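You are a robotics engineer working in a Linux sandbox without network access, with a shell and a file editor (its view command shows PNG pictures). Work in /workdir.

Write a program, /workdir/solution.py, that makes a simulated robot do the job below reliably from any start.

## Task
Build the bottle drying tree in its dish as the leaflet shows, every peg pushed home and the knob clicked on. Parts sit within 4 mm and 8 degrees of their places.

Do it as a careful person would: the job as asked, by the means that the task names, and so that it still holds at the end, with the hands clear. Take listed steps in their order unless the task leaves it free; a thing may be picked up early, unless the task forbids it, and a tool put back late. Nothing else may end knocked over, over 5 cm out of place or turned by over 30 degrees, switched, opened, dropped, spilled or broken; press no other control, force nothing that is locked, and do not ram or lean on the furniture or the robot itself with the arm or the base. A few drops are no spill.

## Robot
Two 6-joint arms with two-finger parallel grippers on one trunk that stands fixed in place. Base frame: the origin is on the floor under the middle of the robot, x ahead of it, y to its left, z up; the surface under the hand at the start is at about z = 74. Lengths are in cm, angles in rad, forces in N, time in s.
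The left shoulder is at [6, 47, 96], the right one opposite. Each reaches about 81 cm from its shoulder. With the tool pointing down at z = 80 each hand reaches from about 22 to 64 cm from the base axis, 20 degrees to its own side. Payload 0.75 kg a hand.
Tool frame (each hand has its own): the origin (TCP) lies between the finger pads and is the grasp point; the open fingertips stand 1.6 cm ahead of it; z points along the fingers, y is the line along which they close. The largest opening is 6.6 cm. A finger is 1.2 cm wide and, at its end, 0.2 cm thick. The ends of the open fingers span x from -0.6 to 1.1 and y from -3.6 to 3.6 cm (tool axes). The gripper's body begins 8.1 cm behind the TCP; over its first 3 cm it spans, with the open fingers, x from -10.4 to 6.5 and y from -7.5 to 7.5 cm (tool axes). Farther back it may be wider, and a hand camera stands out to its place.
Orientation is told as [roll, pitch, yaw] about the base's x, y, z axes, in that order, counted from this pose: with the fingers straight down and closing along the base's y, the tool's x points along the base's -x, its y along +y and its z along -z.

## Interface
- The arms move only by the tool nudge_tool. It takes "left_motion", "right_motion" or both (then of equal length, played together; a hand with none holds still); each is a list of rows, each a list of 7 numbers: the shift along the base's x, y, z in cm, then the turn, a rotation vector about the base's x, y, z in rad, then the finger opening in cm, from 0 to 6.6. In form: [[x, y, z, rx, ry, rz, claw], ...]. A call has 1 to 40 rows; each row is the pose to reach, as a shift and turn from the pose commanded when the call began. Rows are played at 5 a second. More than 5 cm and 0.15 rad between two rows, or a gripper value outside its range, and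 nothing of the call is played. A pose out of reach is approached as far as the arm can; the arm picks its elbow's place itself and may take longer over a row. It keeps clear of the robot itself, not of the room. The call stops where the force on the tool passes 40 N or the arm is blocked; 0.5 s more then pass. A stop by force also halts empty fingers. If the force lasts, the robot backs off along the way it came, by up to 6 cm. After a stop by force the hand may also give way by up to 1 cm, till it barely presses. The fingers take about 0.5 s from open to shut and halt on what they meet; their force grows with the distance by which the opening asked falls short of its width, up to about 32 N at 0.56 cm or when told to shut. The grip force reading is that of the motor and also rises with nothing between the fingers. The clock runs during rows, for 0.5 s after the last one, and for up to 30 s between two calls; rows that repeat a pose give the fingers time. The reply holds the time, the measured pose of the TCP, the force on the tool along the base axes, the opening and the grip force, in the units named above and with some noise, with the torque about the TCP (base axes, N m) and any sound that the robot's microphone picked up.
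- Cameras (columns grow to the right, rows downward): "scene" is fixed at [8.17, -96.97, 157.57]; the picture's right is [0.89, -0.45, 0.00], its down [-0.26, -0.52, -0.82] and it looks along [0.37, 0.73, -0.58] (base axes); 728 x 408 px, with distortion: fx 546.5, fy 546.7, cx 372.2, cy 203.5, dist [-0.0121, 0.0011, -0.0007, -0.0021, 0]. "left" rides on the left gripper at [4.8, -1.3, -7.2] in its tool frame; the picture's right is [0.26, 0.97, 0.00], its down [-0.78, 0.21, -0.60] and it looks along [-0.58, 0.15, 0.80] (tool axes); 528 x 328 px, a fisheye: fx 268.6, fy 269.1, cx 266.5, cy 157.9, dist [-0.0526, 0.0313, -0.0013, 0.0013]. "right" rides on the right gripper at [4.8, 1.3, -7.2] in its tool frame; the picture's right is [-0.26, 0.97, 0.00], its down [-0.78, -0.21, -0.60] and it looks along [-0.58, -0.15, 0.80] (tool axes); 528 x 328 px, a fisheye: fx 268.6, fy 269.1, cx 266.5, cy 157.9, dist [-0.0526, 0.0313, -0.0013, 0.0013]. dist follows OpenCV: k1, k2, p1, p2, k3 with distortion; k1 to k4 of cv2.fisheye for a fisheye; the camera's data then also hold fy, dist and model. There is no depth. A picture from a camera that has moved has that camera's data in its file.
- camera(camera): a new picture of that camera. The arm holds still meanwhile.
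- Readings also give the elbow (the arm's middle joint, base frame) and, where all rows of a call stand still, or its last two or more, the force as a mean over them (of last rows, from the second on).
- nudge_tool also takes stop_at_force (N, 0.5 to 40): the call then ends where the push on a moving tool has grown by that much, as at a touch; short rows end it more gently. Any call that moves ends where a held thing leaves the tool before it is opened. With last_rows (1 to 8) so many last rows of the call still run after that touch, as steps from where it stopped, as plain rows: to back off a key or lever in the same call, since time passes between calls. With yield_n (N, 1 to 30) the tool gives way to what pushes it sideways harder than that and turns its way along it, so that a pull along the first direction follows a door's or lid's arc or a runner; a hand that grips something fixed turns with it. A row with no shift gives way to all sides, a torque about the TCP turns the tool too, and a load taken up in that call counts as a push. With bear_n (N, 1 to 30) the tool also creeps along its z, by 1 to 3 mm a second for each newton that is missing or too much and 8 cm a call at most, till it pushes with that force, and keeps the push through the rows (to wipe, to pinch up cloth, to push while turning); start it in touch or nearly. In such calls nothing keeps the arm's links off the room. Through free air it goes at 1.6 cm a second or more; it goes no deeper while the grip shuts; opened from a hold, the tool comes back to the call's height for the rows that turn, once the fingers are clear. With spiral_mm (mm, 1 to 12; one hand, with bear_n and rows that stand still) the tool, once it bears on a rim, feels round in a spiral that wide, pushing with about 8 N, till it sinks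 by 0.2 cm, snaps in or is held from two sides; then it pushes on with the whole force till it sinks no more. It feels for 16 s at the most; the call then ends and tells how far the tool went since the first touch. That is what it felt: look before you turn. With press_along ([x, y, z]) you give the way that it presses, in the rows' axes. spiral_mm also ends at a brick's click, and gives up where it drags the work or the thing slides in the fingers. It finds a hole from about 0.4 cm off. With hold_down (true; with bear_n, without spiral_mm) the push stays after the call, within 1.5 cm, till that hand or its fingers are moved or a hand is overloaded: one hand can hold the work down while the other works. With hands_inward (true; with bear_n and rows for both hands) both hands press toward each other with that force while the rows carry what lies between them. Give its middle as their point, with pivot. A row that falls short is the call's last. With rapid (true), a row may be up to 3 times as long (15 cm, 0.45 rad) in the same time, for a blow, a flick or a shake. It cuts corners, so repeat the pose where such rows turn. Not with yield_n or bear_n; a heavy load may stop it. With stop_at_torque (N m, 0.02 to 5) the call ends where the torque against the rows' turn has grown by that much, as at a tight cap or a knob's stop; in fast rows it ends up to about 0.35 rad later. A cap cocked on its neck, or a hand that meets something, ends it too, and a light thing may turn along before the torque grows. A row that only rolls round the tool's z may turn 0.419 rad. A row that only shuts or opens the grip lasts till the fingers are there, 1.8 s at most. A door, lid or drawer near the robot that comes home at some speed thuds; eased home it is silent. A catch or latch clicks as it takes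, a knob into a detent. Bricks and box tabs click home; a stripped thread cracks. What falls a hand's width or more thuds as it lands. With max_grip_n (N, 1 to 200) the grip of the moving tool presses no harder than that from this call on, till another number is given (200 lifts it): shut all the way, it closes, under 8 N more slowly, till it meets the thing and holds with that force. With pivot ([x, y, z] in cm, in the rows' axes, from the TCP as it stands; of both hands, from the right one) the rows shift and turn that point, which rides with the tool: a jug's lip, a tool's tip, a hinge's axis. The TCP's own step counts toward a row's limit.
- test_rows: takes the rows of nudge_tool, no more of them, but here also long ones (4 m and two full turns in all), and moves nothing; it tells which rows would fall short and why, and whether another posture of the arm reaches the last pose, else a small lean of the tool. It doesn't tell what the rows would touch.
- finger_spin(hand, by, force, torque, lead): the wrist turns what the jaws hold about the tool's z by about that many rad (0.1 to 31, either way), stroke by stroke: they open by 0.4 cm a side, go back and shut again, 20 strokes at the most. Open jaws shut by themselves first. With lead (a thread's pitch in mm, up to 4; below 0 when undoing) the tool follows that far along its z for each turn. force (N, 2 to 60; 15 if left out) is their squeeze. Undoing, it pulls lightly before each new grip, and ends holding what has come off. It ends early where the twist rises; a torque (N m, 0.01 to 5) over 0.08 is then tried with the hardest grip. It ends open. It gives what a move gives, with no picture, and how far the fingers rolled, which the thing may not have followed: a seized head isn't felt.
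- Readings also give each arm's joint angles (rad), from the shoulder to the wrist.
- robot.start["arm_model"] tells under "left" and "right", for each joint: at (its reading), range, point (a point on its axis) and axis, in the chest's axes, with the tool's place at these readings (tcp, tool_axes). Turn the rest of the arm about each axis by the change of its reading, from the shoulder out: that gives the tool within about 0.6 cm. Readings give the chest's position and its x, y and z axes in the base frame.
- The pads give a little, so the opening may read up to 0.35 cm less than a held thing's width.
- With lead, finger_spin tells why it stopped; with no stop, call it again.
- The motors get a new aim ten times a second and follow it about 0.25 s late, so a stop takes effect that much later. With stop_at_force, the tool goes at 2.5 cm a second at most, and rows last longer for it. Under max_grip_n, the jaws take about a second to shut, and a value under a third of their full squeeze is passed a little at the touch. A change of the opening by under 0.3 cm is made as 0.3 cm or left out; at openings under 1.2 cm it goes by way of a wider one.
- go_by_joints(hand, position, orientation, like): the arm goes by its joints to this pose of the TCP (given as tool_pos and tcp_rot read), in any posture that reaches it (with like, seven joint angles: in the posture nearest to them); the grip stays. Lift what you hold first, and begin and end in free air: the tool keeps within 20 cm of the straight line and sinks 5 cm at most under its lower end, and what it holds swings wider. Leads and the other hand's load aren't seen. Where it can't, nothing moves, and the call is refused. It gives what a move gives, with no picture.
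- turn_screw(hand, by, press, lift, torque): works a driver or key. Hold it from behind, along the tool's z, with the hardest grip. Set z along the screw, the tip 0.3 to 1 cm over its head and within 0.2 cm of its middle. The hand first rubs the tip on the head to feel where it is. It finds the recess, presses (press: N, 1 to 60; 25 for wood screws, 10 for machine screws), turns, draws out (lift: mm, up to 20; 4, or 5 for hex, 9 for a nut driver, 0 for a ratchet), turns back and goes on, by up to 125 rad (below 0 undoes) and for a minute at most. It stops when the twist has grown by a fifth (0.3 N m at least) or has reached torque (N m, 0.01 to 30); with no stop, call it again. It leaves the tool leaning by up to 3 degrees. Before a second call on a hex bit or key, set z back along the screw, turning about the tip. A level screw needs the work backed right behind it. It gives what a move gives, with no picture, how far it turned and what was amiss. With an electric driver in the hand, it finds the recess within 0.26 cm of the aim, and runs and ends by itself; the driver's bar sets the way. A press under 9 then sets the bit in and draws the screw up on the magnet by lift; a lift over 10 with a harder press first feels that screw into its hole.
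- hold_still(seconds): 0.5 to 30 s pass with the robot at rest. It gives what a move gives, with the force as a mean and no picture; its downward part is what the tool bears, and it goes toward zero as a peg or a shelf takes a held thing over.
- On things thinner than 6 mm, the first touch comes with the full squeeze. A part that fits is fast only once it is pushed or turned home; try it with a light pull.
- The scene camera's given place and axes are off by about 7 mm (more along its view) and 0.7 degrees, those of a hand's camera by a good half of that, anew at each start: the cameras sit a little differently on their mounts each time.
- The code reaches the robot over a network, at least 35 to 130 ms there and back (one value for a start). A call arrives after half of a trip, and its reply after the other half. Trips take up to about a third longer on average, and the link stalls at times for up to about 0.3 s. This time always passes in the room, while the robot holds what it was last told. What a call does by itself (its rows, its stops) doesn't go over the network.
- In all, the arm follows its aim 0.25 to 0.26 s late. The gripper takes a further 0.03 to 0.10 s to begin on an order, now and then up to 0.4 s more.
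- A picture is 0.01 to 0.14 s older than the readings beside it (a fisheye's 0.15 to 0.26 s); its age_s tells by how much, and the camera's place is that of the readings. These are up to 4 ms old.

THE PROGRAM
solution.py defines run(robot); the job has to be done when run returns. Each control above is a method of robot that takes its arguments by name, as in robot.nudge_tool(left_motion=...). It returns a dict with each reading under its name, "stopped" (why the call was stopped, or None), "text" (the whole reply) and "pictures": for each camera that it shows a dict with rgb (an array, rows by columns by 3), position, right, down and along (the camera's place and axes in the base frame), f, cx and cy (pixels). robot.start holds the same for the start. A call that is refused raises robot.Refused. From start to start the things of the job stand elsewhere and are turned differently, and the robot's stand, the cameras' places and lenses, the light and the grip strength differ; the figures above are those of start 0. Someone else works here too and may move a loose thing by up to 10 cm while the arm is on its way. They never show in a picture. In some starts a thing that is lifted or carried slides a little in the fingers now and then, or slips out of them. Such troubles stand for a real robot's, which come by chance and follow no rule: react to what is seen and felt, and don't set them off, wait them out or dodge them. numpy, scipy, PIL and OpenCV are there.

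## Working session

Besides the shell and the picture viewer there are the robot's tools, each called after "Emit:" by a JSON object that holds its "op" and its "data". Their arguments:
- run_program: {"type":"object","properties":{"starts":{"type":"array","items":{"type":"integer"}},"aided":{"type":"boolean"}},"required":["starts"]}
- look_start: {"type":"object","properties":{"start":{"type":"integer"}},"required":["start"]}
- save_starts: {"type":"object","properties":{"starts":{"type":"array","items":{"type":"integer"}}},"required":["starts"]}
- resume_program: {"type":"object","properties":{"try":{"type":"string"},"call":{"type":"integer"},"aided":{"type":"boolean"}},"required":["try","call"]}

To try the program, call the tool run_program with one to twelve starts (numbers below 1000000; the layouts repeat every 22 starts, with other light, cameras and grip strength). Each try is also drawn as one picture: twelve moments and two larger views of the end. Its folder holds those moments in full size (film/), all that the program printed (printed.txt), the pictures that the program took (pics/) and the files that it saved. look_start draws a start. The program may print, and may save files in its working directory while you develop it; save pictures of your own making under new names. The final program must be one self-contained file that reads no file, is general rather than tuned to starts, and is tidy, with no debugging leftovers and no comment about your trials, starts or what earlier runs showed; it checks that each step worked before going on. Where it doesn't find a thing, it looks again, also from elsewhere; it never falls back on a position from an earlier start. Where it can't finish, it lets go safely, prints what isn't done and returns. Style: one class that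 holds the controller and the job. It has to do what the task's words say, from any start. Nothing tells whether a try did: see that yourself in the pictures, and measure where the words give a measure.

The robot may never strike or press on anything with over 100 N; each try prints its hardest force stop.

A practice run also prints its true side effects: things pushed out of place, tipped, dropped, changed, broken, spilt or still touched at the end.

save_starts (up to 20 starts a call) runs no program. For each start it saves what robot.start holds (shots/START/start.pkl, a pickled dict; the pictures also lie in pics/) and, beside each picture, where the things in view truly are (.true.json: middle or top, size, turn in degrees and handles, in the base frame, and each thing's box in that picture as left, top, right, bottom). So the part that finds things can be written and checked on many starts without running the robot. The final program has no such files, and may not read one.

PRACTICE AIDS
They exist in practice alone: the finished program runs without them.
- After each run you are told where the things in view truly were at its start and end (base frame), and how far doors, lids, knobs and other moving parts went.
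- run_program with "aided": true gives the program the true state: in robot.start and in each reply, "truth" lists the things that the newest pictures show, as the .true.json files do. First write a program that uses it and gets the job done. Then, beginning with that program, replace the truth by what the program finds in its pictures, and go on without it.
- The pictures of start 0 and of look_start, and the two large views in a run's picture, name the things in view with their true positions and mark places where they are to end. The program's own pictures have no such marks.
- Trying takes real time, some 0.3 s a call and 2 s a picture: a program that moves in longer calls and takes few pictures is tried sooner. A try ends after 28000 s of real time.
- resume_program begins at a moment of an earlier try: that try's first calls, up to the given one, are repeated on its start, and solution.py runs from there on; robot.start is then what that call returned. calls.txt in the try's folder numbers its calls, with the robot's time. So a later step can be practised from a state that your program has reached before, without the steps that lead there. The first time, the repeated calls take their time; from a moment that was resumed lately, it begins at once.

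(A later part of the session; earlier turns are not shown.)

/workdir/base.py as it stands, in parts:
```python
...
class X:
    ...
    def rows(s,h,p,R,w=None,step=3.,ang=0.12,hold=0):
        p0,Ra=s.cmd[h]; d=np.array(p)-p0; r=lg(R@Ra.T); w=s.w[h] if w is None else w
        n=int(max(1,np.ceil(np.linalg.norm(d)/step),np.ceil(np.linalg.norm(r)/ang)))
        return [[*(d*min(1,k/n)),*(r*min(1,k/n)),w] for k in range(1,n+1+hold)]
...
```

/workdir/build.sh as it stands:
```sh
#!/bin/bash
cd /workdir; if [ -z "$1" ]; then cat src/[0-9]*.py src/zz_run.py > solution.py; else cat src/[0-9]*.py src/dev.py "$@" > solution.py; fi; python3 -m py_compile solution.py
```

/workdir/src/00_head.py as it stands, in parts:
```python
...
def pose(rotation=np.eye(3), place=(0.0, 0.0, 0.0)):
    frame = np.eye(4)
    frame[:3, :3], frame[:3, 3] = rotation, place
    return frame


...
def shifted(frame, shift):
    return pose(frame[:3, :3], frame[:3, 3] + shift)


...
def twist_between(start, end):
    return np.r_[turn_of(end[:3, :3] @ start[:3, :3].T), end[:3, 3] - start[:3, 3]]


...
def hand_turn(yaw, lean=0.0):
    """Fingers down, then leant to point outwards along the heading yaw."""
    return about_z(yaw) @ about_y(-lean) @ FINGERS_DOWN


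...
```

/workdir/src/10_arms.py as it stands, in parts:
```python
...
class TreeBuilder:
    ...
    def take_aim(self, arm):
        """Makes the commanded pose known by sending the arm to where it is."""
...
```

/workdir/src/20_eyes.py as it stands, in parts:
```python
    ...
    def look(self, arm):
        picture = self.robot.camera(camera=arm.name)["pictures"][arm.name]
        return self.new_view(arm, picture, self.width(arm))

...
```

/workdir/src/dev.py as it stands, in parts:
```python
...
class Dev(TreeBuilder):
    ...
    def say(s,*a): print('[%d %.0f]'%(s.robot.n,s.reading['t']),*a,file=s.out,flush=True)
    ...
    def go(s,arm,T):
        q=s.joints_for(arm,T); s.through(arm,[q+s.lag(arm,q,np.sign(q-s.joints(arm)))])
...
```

Emit:
{"op": "resume_program", "data": {"try": "runs/014_start13", "call": 198, "aided": true}}

```text
start 13: the program ran to its end; ended at 514 s after 84 calls; force stops 0; side effects: none; picture: runs/017_start13/film.png
truly, at the start (base frame, cm): bottle tree dish middle [37.0, -1.0, 77.1], turned -90.0 degrees; bottle tree hub middle [39.6, 15.2, 78.5], turned -114.0 degrees; bottle peg middle [26.0, 27.5, 79.1], turned -90.0 degrees; bottle peg middle [34.5, 27.5, 79.1], turned -90.0 degrees; bottle peg middle [43.0, 27.5, 79.1], turned -90.0 degrees; bottle peg middle [26.0, 33.5, 79.1], turned -90.0 degrees; bottle tree hub middle [41.5, -18.5, 78.5], turned -90.0 degrees; bottle peg middle [34.5, 33.5, 79.1], turned -90.0 degrees; bottle peg middle [43.0, 33.5, 79.1], turned -90.0 degrees; bottle peg middle [26.0, -29.5, 79.1], turned -90.0 degrees; bottle peg middle [34.5, -29.5, 79.1], turned -90.0 degrees; bottle tree hub middle [23.4, 18.9, 78.5], turned 15.0 degrees; bottle peg middle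 [43.0, -29.5, 79.1], turned -90.0 degrees; bottle peg middle [26.0, -35.5, 79.1], turned -90.0 degrees; bottle peg middle [34.5, -35.5, 79.1], turned -90.0 degrees; bottle peg middle [43.0, -35.5, 79.1], turned -90.0 degrees
truly, at the end (base frame, cm): bottle tree dish middle [37.0, -1.0, 77.1], turned -90.0 degrees; bottle tree hub middle [37.0, -1.0, 86.5], turned -136.0 degrees; bottle peg middle [26.0, 27.5, 79.1], turned -90.0 degrees; bottle peg middle [37.0, 3.6, 93.4], turned -144.0 degrees; bottle peg middle [43.0, 27.5, 79.1], turned -90.0 degrees; bottle peg middle [26.0, 33.5, 79.1], turned -90.0 degrees; bottle tree hub middle [37.0, -1.0, 81.1], turned -91.0 degrees; bottle peg middle [34.5, 33.5, 79.1], turned -90.0 degrees; bottle peg middle [43.0, 33.5, 79.1], turned -90.0 degrees; bottle peg middle [26.0, -29.5, 79.1], turned -90.0 degrees; bottle peg middle [36.9, -5.8, 93.3], turned -36.0 degrees; bottle tree hub middle [36.9, -1.0, 91.9], turned -1.0 degrees; bottle peg middle [43.0, -29.5, 79.1], turned -90.0 degrees; bottle peg middle [26.0, -35.5, 79.1], turned -90.0 degrees; bottle peg middle [34.5, -35.5, 79.1], turned -90.0 degrees; bottle peg middle [43.0, -35.5, 79.1], turned -90.0 degrees
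```

```bash
cd /workdir && cat runs/017*/dev.txt | cut -c1-260
```

```text
[201 297]   hov [0.18 0.21 2.69] [ 0.05 -0.01  2.62]
[202 300]   hov [0.06 0.04 2.66] [ 0.09 -0.13  2.82]
[203 303]   hov [0.07 0.01 2.82] [0.02 0.08 2.66]
[204 306]   hov [-0.07 -0.09  2.7 ] [ 0.19 -0.04  2.61]
[205 310]   hov [-0.06 -0.11  2.67] [-0.13  0.09  2.78]
[206 313]   hov [ 0.05 -0.17  2.65] [-0.01 -0.09  2.7 ]
[208 318] (0, 0) L [-0.03  0.36  1.99] [-0.02 -0.12  1.68] R [-0.12 -0.04  1.94] [-0.13  0.38  1.66]
[209 322]   hov [-0.43  0.59  2.32] [-0.48 -0.34  2.37]
[210 325]   hov [ 0.3  -0.2   2.91] [0.37 0.39 2.99]
[212 330] (0, 0) L [0.12 0.09 2.02] [ 0.14 -0.16  1.75] R [0.11 0.1  2.  ] [0.11 0.07 1.64]
[213 333]   hov [ 0.4  -0.08  2.59] [0.09 0.03 2.85]
[214 337]   hov [0.35 0.12 2.67] [ 0.26 -0.05  2.61]
[216 342] (0.15, 0) L [-0.1  -0.21  2.12] [ 0.15 -0.34  1.82] R [0.12 0.01 1.96] [0.24 0.21 1.64]
[217 345]   hov [-0.54  0.07  2.62] [-0.31 -0.25  2.42]
[218 348]   hov [-0.54  0.22  2.75] [-0.33 -0.27  2.63]
[220 354] (-0.15, 0) L [ 0.16 -0.24  1.98] [ 0.3  -0.67  1.76] R [0.14 0.18 2.01] [0.26 0.54 1.69]
[221 357]   hov [0.4  0.04 2.84] [0.31 0.53 2.94]
[222 360]   hov [ 0.19 -0.02  2.78] [0.02 0.28 2.72]
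[224 366] (0, 0.15) L [-0.07  0.2   1.99] [ 0.18 -0.44  1.79] R [0.1  0.15 2.1 ] [-0.08  0.76  2.05]
[225 369]   hov [ 0.13 -0.11  2.47] [-0.06 -0.08  2.7 ]
[226 372]   hov [-0.27 -0.31  2.86] [ 0.08 -0.21  2.61]
[228 378] (0, -0.15) L [-0.   -0.24  2.17] [-0.15 -0.78  2.11] R [-0.21 -0.32  1.97] [-0.24  0.25  1.99]
[229 381]   hov [ 0.25 -0.13  2.72] [ 0.41 -0.09  2.79]
[230 384]   hov [ 0.25 -0.1   2.82] [ 0.37 -0.04  2.79]
[232 390] (0.3, 0) L [0.4  0.27 2.03] [ 0.32 -0.34  1.82] R [0.09 0.15 1.92] [0.07 0.72 1.96]
[233 393]   hov [-0.11  0.31  2.59] [-0.31  0.1   2.56]
[234 396]   hov [-0.27 -0.02  2.71] [-0.46  0.22  2.89]
[236 402] (-0.3, 0) L [-0.45 -0.16  2.14] [-0.47 -0.89  2.24] R [-0.4  -0.41  1.99] [-0.52  0.34  2.02]
[237 405]   hov [-0.12  0.09  2.82] [0.06 0.05 2.62]
[238 408]   hov [0.15 0.23 2.7 ] [0.09 0.13 2.58]
[240 414] (0, 0.3) L [-0.21  0.26  2.07] [-0.24 -0.14  2.08] R [-0.09  0.35  2.12] [-0.22  1.07  2.04]
[241 417]   hov [ 0.06 -0.21  2.68] [-0.12 -0.14  2.7 ]
[242 420]   hov [-0.08 -0.11  2.83] [-0.   -0.32  2.75]
[244 426] (0, -0.3) L [-0.07 -0.64  2.13] [-0.03 -1.25  2.2 ] R [-0.15 -0.31  2.01] [-0.4   0.18  1.97]
[245 429]   hov [ 0.41 -0.03  2.62] [0.44 0.06 2.84]
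[246 432]   hov [ 0.38 -0.25  2.77] [0.57 0.02 2.56]
[248 438] (0.45, 0) L [0.41 0.05 1.86] [ 0.4  -0.21  1.81] R [ 0.29 -0.07  1.9 ] [0.38 0.28 1.66]
[249 441]   hov [-0.12  0.15  2.6 ] [-0.5  -0.18  2.58]
[250 444]   hov [-0.53 -0.17  2.7 ] [-0.44  0.06  2.82]
[252 450] (-0.45, 0) L [-0.06 -0.37  2.13] [ 0.1  -0.62  1.74] R [0.07 0.37 2.18] [0.18 0.56 1.74]
[253 453]   hov [-0.07  0.56  2.63] [0.02 0.43 2.78]
[254 456]   hov [0.14 0.41 2.59] [0.03 0.36 2.63]
[256 462] (0, 0.45) L [-0.15  0.55  2.08] [0.04 0.33 1.67] R [-0.13  0.54  1.93] [-0.31  1.21  1.82]
[257 465]   hov [ 0.08 -0.44  2.7 ] [-0.02 -0.25  2.65]
[258 468]   hov [-0.1  -0.53  2.78] [-0.1  -0.36  2.71]
[260 474] (0, -0.45) L [-0.09 -0.2   2.02] [ 0.12 -0.71  1.82] R [-0.02 -0.58  2.06] [-0.13 -0.08  1.88]
[261 477]   hov [-0.14  0.13  2.65] [ 0.08 -0.13  2.54]
[262 480]   hov [0.06 0.06 2.83] [-0.04  0.14  2.88]
[264 486] (0, 0) L [-0.07  0.05  1.93] [ 0.1  -0.32  1.64] R [-0.08 -0.18  1.99] [0.05 0.43 1.58]
[265 488] 3 (array([ 0.05, -0.37,  1.61]), [0.1, 4.3, 2.6]) (array([0.13, 0.41, 1.58]), [1.8, -3.8, 2.1])
[266 491] 6 (array([ 0.01, -0.3 ,  1.48]), [0.2, 6.7, 4.7]) (array([0.15, 0.25, 1.35]), [0.5, -6.6, 3.4])
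[267 493] 9 (array([ 0.08, -0.05,  1.27]), [0.0, 6.1, 4.7]) (array([0.1 , 0.05, 1.06]), [-0.2, -5.0, 6.0])
[268 495] 12 (array([0.12, 0.05, 0.73]), [2.5, 5.2, 6.7]) (array([ 0.1 , -0.06,  0.64]), [-1.8, -8.7, 6.8])
[269 498] 15 (array([0.1 , 0.  , 0.23]), [0.9, 8.4, 9.5]) (array([0.09, 0.03, 0.34]), [2.2, -10.3, 9.0])
[270 500] 18 (array([ 0.06, -0.04, -0.1 ]), [1.0, 11.8, 12.0]) (array([ 0.08, -0.02, -0.12]), [2.4, -9.2, 11.6])
[271 502] 21 (array([ 0.11,  0.07, -0.3 ]), [-0.9, 14.6, 12.4]) (array([ 0.03, -0.11, -0.5 ]), [-0.3, -13.3, 11.9])
[272 504] relaxed [ 0.03  0.14 -0.33] [ 0.04 -0.17 -0.47]
[275 505] relaxed rel [ 0.1  -0.1  -0.36] [ 0.1   0.02 -0.08] lag [ -0. -20. -16.  -1.   4.  10.] F [-1.0, 0.5, -1.1] 1.04
[279 510] relaxed rel [-0.1  -0.15 -0.41] [-0.3   0.33 -0.11] lag [ -2. -20.  -9.   9.   3.   0.] F [1.4, -0.3, -1.4] 1.04
[282 514] checkpoint pushed
```

```bash
cd /workdir
cat > x9.py <<'E'
def job(s):
    L,R=s.arms['left'],s.arms['right']; s.take_aim(R); s.take_aim(L); t0=time.time(); s.say(time.ctime())
    s.go(L,pose(hand_turn(-.3),[28,34,100])); s.go(R,pose(hand_turn(.3),[28,-20,100]))
    for yaw,lean,z in ((0,0,77),(1.57,0,77),(1.57,.5,77),(0,-.4,77),(3.0,.3,77),(2.3,.5,77),(0,0,80),(.8,0,77)):
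        for x in (27,25,24,23,22,21,20,19):
            T=pose(hand_turn(yaw,lean),[x,-10,z]); rows=[]
            for G in (shifted(T,[4,0,14]),shifted(T,[0,0,10]),T):
                tw=twist_between(R.aim,G).tolist(); rows.append(tw[3:]+tw[:3]+[3.0])
            try: o=s.robot.test_rows(right_motion=rows)['text']
            except Exception as e: o=str(e)
            s.say(yaw,lean,z,x,o[:260].replace('\n',' | '))
    for i in range(5):
        s.go(R,pose(hand_turn(.3),[38,-20,100])); s.look(R); s.go(R,pose(hand_turn(.3),[28,-20,100])); s.look(R)
    s.say(time.ctime(),time.time()-t0)
E
./build.sh xl.py x9.py
```

```text
(no output)
```

Emit:
{"op": "run_program", "data": {"starts": [0,1,2,3,4,5], "aided": true}}

```text
start 0: the program ran to its end; ended at 25 s after 88 calls; force stops 0; side effects: none; picture: runs/018_start0/film.png
truly, at the start (base frame, cm): bottle tree dish middle [49.5, -4.3, 77.1], turned -78.0 degrees; bottle tree hub middle [56.3, 17.0, 78.5], turned 88.0 degrees; bottle peg middle [41.3, 24.0, 79.1], turned -90.0 degrees; bottle peg middle [49.8, 23.9, 79.1], turned -90.0 degrees; bottle peg middle [58.3, 23.9, 79.1], turned -90.0 degrees; bottle peg middle [41.3, 30.0, 79.1], turned -90.0 degrees; bottle tree hub middle [56.5, -22.1, 78.5], turned -90.0 degrees; bottle peg middle [49.8, 29.9, 79.1], turned -90.0 degrees; bottle peg middle [58.3, 29.9, 79.1], turned -90.0 degrees; bottle peg middle [41.0, -33.0, 79.1], turned -90.0 degrees; bottle peg middle [49.5, -33.1, 79.1], turned -90.0 degrees; bottle tree hub middle [43.6, 14.1, 78.5], turned -105.0 degrees; bottle peg middle [58.0, -33.1, 79.1], turned -90.0 degrees; bottle peg middle [40.9, -39.0, 79.1], turned -90.0 degrees; bottle peg middle [49.4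, -39.1, 79.1], turned -90.0 degrees; bottle peg middle [57.9, -39.1, 79.1], turned -90.0 degrees
truly, at the end (base frame, cm): bottle tree dish middle [49.5, -4.3, 77.1], turned -78.0 degrees; bottle tree hub middle [56.3, 17.0, 78.5], turned 88.0 degrees; bottle peg middle [41.3, 24.0, 79.1], turned -90.0 degrees; bottle peg middle [49.8, 23.9, 79.1], turned -90.0 degrees; bottle peg middle [58.3, 23.9, 79.1], turned -90.0 degrees; bottle peg middle [41.3, 30.0, 79.1], turned -90.0 degrees; bottle tree hub middle [56.5, -22.1, 78.5], turned -90.0 degrees; bottle peg middle [49.8, 29.9, 79.1], turned -90.0 degrees; bottle peg middle [58.3, 29.9, 79.1], turned -90.0 degrees; bottle peg middle [41.0, -33.0, 79.1], turned -90.0 degrees; bottle peg middle [49.5, -33.1, 79.1], turned -90.0 degrees; bottle tree hub middle [43.6, 14.1, 78.5], turned -105.0 degrees; bottle peg middle [58.0, -33.1, 79.1], turned -90.0 degrees; bottle peg middle [40.9, -39.0, 79.1], turned -90.0 degrees; bottle peg middle [49.4, -39.1, 79.1], turned -90.0 degrees; bottle peg middle [57.9, -39.1, 79.1], turned -90.0 degrees

start 1: the program ran to its end; ended at 25 s after 88 calls; force stops 0; side effects: none; picture: runs/018_start1/film.png
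truly, at the start (base frame, cm): bottle tree dish middle [52.2, 9.9, 77.1], turned -91.0 degrees; bottle tree hub middle [55.6, 26.6, 78.5], turned -174.0 degrees; bottle peg middle [41.8, 38.6, 79.1], turned -91.0 degrees; bottle peg middle [50.3, 38.4, 79.1], turned -91.0 degrees; bottle peg middle [58.8, 38.2, 79.1], turned -91.0 degrees; bottle peg middle [41.9, 44.6, 79.1], turned -91.0 degrees; bottle tree hub middle [56.3, -7.7, 78.5], turned -91.0 degrees; bottle peg middle [50.4, 44.4, 79.1], turned -91.0 degrees; bottle peg middle [58.9, 44.2, 79.1], turned -91.0 degrees; bottle peg middle [40.5, -18.4, 79.1], turned -91.0 degrees; bottle peg middle [49.0, -18.6, 79.1], turned -91.0 degrees; bottle tree hub middle [36.4, 15.2, 78.5], turned -70.0 degrees; bottle peg middle [57.5, -18.7, 79.1], turned -91.0 degrees; bottle peg middle [40.4, -24.4, 79.1], turned -91.0 degrees; bottle peg middle [48.9, -24.6, 79.1], turned -91.0 degrees; bottle peg middle [57.4, -24.7, 79.1], turned -91.0 degrees
truly, at the end (base frame, cm): bottle tree dish middle [52.2, 9.9, 77.1], turned -91.0 degrees; bottle tree hub middle [55.6, 26.6, 78.5], turned -174.0 degrees; bottle peg middle [41.8, 38.6, 79.1], turned -91.0 degrees; bottle peg middle [50.3, 38.4, 79.1], turned -91.0 degrees; bottle peg middle [58.8, 38.2, 79.1], turned -91.0 degrees; bottle peg middle [41.9, 44.6, 79.1], turned -91.0 degrees; bottle tree hub middle [56.3, -7.7, 78.5], turned -91.0 degrees; bottle peg middle [50.4, 44.4, 79.1], turned -91.0 degrees; bottle peg middle [58.9, 44.2, 79.1], turned -91.0 degrees; bottle peg middle [40.5, -18.4, 79.1], turned -91.0 degrees; bottle peg middle [49.0, -18.6, 79.1], turned -91.0 degrees; bottle tree hub middle [36.4, 15.2, 78.5], turned -70.0 degrees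; bottle peg middle [57.5, -18.7, 79.1], turned -91.0 degrees; bottle peg middle [40.4, -24.4, 79.1], turned -91.0 degrees; bottle peg middle [48.9, -24.6, 79.1], turned -91.0 degrees; bottle peg middle [57.4, -24.7, 79.1], turned -91.0 degrees

start 2: the program ran to its end; ended at 27 s after 88 calls; force stops 0; side effects: none; picture: runs/018_start2/film.png
truly, at the start (base frame, cm): bottle tree dish middle [57.1, 4.7, 77.1], turned -91.0 degrees; bottle tree hub middle [59.9, 24.5, 78.5], turned 95.0 degrees; bottle peg middle [46.4, 33.3, 79.1], turned -91.0 degrees; bottle peg middle [54.9, 33.2, 79.1], turned -91.0 degrees; bottle peg middle [63.4, 33.2, 79.1], turned -91.0 degrees; bottle peg middle [46.5, 39.3, 79.1], turned -91.0 degrees; bottle tree hub middle [40.1, -14.1, 78.5], turned -17.0 degrees; bottle peg middle [55.0, 39.2, 79.1], turned -91.0 degrees; bottle peg middle [63.5, 39.2, 79.1], turned -91.0 degrees; bottle peg middle [45.8, -23.7, 79.1], turned -91.0 degrees; bottle peg middle [54.3, -23.8, 79.1], turned -91.0 degrees; bottle tree hub middle [41.4, 22.5, 78.5], turned 115.0 degrees; bottle peg middle [62.8, -23.8, 79.1], turned -91.0 degrees; bottle peg middle [45.8, -29.7, 79.1], turned -91.0 degrees; bottle peg middle [54.3, -29.8, 79.1], turned -91.0 degrees; bottle peg middle [62.8, -29.8, 79.1], turned -91.0 degrees
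truly, at the end (base frame, cm): bottle tree dish middle [57.1, 4.7, 77.1], turned -91.0 degrees; bottle tree hub middle [59.9, 24.5, 78.5], turned 95.0 degrees; bottle peg middle [46.4, 33.3, 79.1], turned -91.0 degrees; bottle peg middle [54.9, 33.2, 79.1], turned -91.0 degrees; bottle peg middle [63.4, 33.2, 79.1], turned -91.0 degrees; bottle peg middle [46.5, 39.3, 79.1], turned -91.0 degrees; bottle tree hub middle [40.1, -14.1, 78.5], turned -17.0 degrees; bottle peg middle [55.0, 39.2, 79.1], turned -91.0 degrees; bottle peg middle [63.5, 39.2, 79.1], turned -91.0 degrees; bottle peg middle [45.8, -23.7, 79.1], turned -91.0 degrees; bottle peg middle [54.3, -23.8, 79.1], turned -91.0 degrees; bottle tree hub middle [41.4, 22.5, 78.5], turned 115.0 degrees; bottle peg middle [62.8, -23.8, 79.1], turned -91.0 degrees; bottle peg middle [45.8, -29.7, 79.1], turned -91.0 degrees; bottle peg middle [54.3, -29.8, 79.1], turned -91.0 degrees; bottle peg middle [62.8, -29.8, 79.1], turned -91.0 degrees

start 3: the program ran to its end; ended at 26 s after 88 calls; force stops 0; side effects: none; picture: runs/018_start3/film.png
truly, at the start (base frame, cm): bottle tree dish middle [51.2, 2.3, 77.1], turned -90.0 degrees; bottle tree hub middle [53.6, 18.1, 78.5], turned 163.0 degrees; bottle peg middle [40.1, 30.8, 79.1], turned -90.0 degrees; bottle peg middle [48.6, 30.8, 79.1], turned -90.0 degrees; bottle peg middle [57.1, 30.9, 79.1], turned -90.0 degrees; bottle peg middle [40.0, 36.8, 79.1], turned -90.0 degrees; bottle tree hub middle [55.8, -15.1, 78.5], turned -90.0 degrees; bottle peg middle [48.5, 36.8, 79.1], turned -90.0 degrees; bottle peg middle [57.0, 36.9, 79.1], turned -90.0 degrees; bottle peg middle [40.4, -26.2, 79.1], turned -90.0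 degrees; bottle peg middle [48.9, -26.2, 79.1], turned -90.0 degrees; bottle tree hub middle [34.2, 6.4, 78.5], turned 126.0 degrees; bottle peg middle [57.4, -26.1, 79.1], turned -90.0 degrees; bottle peg middle [40.4, -32.2, 79.1], turned -90.0 degrees; bottle peg middle [48.9, -32.2, 79.1], turned -90.0 degrees; bottle peg middle [57.4, -32.1, 79.1], turned -90.0 degrees
truly, at the end (base frame, cm): bottle tree dish middle [51.2, 2.3, 77.1], turned -90.0 degrees; bottle tree hub middle [53.6, 18.1, 78.5], turned 163.0 degrees; bottle peg middle [40.1, 30.8, 79.1], turned -90.0 degrees; bottle peg middle [48.6, 30.8, 79.1], turned -90.0 degrees; bottle peg middle [57.1, 30.9, 79.1], turned -90.0 degrees; bottle peg middle [40.0, 36.8, 79.1], turned -90.0 degrees; bottle tree hub middle [55.8, -15.1, 78.5], turned -90.0 degrees; bottle peg middle [48.5, 36.8, 79.1], turned -90.0 degrees; bottle peg middle [57.0, 36.9, 79.1], turned -90.0 degrees; bottle peg middle [40.4, -26.2, 79.1], turned -90.0 degrees; bottle peg middle [48.9, -26.2, 79.1], turned -90.0 degrees; bottle tree hub middle [34.2, 6.4, 78.5], turned 126.0 degrees; bottle peg middle [57.4, -26.1, 79.1], turned -90.0 degrees; bottle peg middle [40.4, -32.2, 79.1], turned -90.0 degrees; bottle peg middle [48.9, -32.2, 79.1], turned -90.0 degrees; bottle peg middle [57.4, -32.1, 79.1], turned -90.0 degrees

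start 4: the program ran to its end; ended at 32 s after 88 calls; force stops 0; side effects: none; picture: runs/018_start4/film.png
truly, at the start (base frame, cm): bottle tree dish middle [37.0, 9.0, 77.1], turned -90.0 degrees; bottle tree hub middle [41.5, 26.5, 78.5], turned -90.0 degrees; bottle peg middle [26.0, 37.5, 79.1], turned -90.0 degrees; bottle peg middle [34.5, 37.5, 79.1], turned -90.0 degrees; bottle peg middle [43.0, 37.5, 79.1], turned -90.0 degrees; bottle peg middle [26.0, 43.5, 79.1], turned -90.0 degrees; bottle tree hub middle [41.5, -8.5, 78.5], turned -90.0 degrees; bottle peg middle [34.5, 43.5, 79.1], turned -90.0 degrees; bottle peg middle [43.0, 43.5, 79.1], turned -90.0 degrees; bottle peg middle [26.0, -19.5, 79.1], turned -90.0 degrees; bottle peg middle [34.5, -19.5, 79.1], turned -90.0 degrees; bottle tree hub middle [23.3, 24.7, 78.5], turned 3.0 degrees; bottle peg middle [43.0, -19.5, 79.1], turned -90.0 degrees; bottle peg middle [26.0, -25.5, 79.1], turned -90.0 degrees; bottle peg middle [34.5, -25.5, 79.1], turned -90.0 degrees; bottle peg middle [43.0, -25.5, 79.1], turned -90.0 degrees
truly, at the end (base frame, cm): bottle tree dish middle [37.0, 9.0, 77.1], turned -90.0 degrees; bottle tree hub middle [41.5, 26.5, 78.5], turned -90.0 degrees; bottle peg middle [26.0, 37.5, 79.1], turned -90.0 degrees; bottle peg middle [34.5, 37.5, 79.1], turned -90.0 degrees; bottle peg middle [43.0, 37.5, 79.1], turned -90.0 degrees; bottle peg middle [26.0, 43.5, 79.1], turned -90.0 degrees; bottle tree hub middle [41.5, -8.5, 78.5], turned -90.0 degrees; bottle peg middle [34.5, 43.5, 79.1], turned -90.0 degrees; bottle peg middle [43.0, 43.5, 79.1], turned -90.0 degrees; bottle peg middle [26.0, -19.5, 79.1], turned -90.0 degrees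; bottle peg middle [34.5, -19.5, 79.1], turned -90.0 degrees; bottle tree hub middle [23.3, 24.7, 78.5], turned 3.0 degrees; bottle peg middle [43.0, -19.5, 79.1], turned -90.0 degrees; bottle peg middle [26.0, -25.5, 79.1], turned -90.0 degrees; bottle peg middle [34.5, -25.5, 79.1], turned -90.0 degrees; bottle peg middle [43.0, -25.5, 79.1], turned -90.0 degrees

start 5: the program ran to its end; ended at 24 s after 88 calls; force stops 0; side effects: none; picture: runs/018_start5/film.png
truly, at the start (base frame, cm): bottle tree dish middle [47.3, 0.3, 77.1], turned -90.0 degrees; bottle tree hub middle [51.2, 22.4, 78.5], turned -1.0 degrees; bottle peg middle [36.2, 28.8, 79.1], turned -90.0 degrees; bottle peg middle [44.7, 28.8, 79.1], turned -90.0 degrees; bottle peg middle [53.2, 28.9, 79.1], turned -90.0 degrees; bottle peg middle [36.2, 34.8, 79.1], turned -90.0 degrees; bottle tree hub middle [51.8, -17.1, 78.5], turned -90.0 degrees; bottle peg middle [44.7, 34.8, 79.1], turned -90.0 degrees; bottle peg middle [53.2, 34.9, 79.1], turned -90.0 degrees; bottle peg middle [36.3, -28.2, 79.1], turned -90.0 degrees; bottle peg middle [44.8, -28.2, 79.1], turned -90.0 degrees; bottle tree hub middle [31.5, 17.1, 78.5], turned -41.0 degrees; bottle peg middle [53.3, -28.1, 79.1], turned -90.0 degrees; bottle peg middle [36.3, -34.2, 79.1], turned -90.0 degrees; bottle peg middle [44.8, -34.2, 79.1], turned -90.0 degrees; bottle peg middle [53.3, -34.1, 79.1], turned -90.0 degrees
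truly, at the end (base frame, cm): bottle tree dish middle [47.3, 0.3, 77.1], turned -90.0 degrees; bottle tree hub middle [51.2, 22.4, 78.5], turned -1.0 degrees; bottle peg middle [36.2, 28.8, 79.1], turned -90.0 degrees; bottle peg middle [44.7, 28.8, 79.1], turned -90.0 degrees; bottle peg middle [53.2, 28.9, 79.1], turned -90.0 degrees; bottle peg middle [36.2, 34.8, 79.1], turned -90.0 degrees; bottle tree hub middle [51.8, -17.1, 78.5], turned -90.0 degrees; bottle peg middle [44.7, 34.8, 79.1], turned -90.0 degrees; bottle peg middle [53.2, 34.9, 79.1], turned -90.0 degrees; bottle peg middle [36.3, -28.2, 79.1], turned -90.0 degrees; bottle peg middle [44.8, -28.2, 79.1], turned -90.0 degrees; bottle tree hub middle [31.5, 17.1, 78.5], turned -41.0 degrees; bottle peg middle [53.3, -28.1, 79.1], turned -90.0 degrees; bottle peg middle [36.3, -34.2, 79.1], turned -90.0 degrees; bottle peg middle [44.8, -34.2, 79.1], turned -90.0 degrees; bottle peg middle [53.3, -34.1, 79.1], turned -90.0 degrees
```

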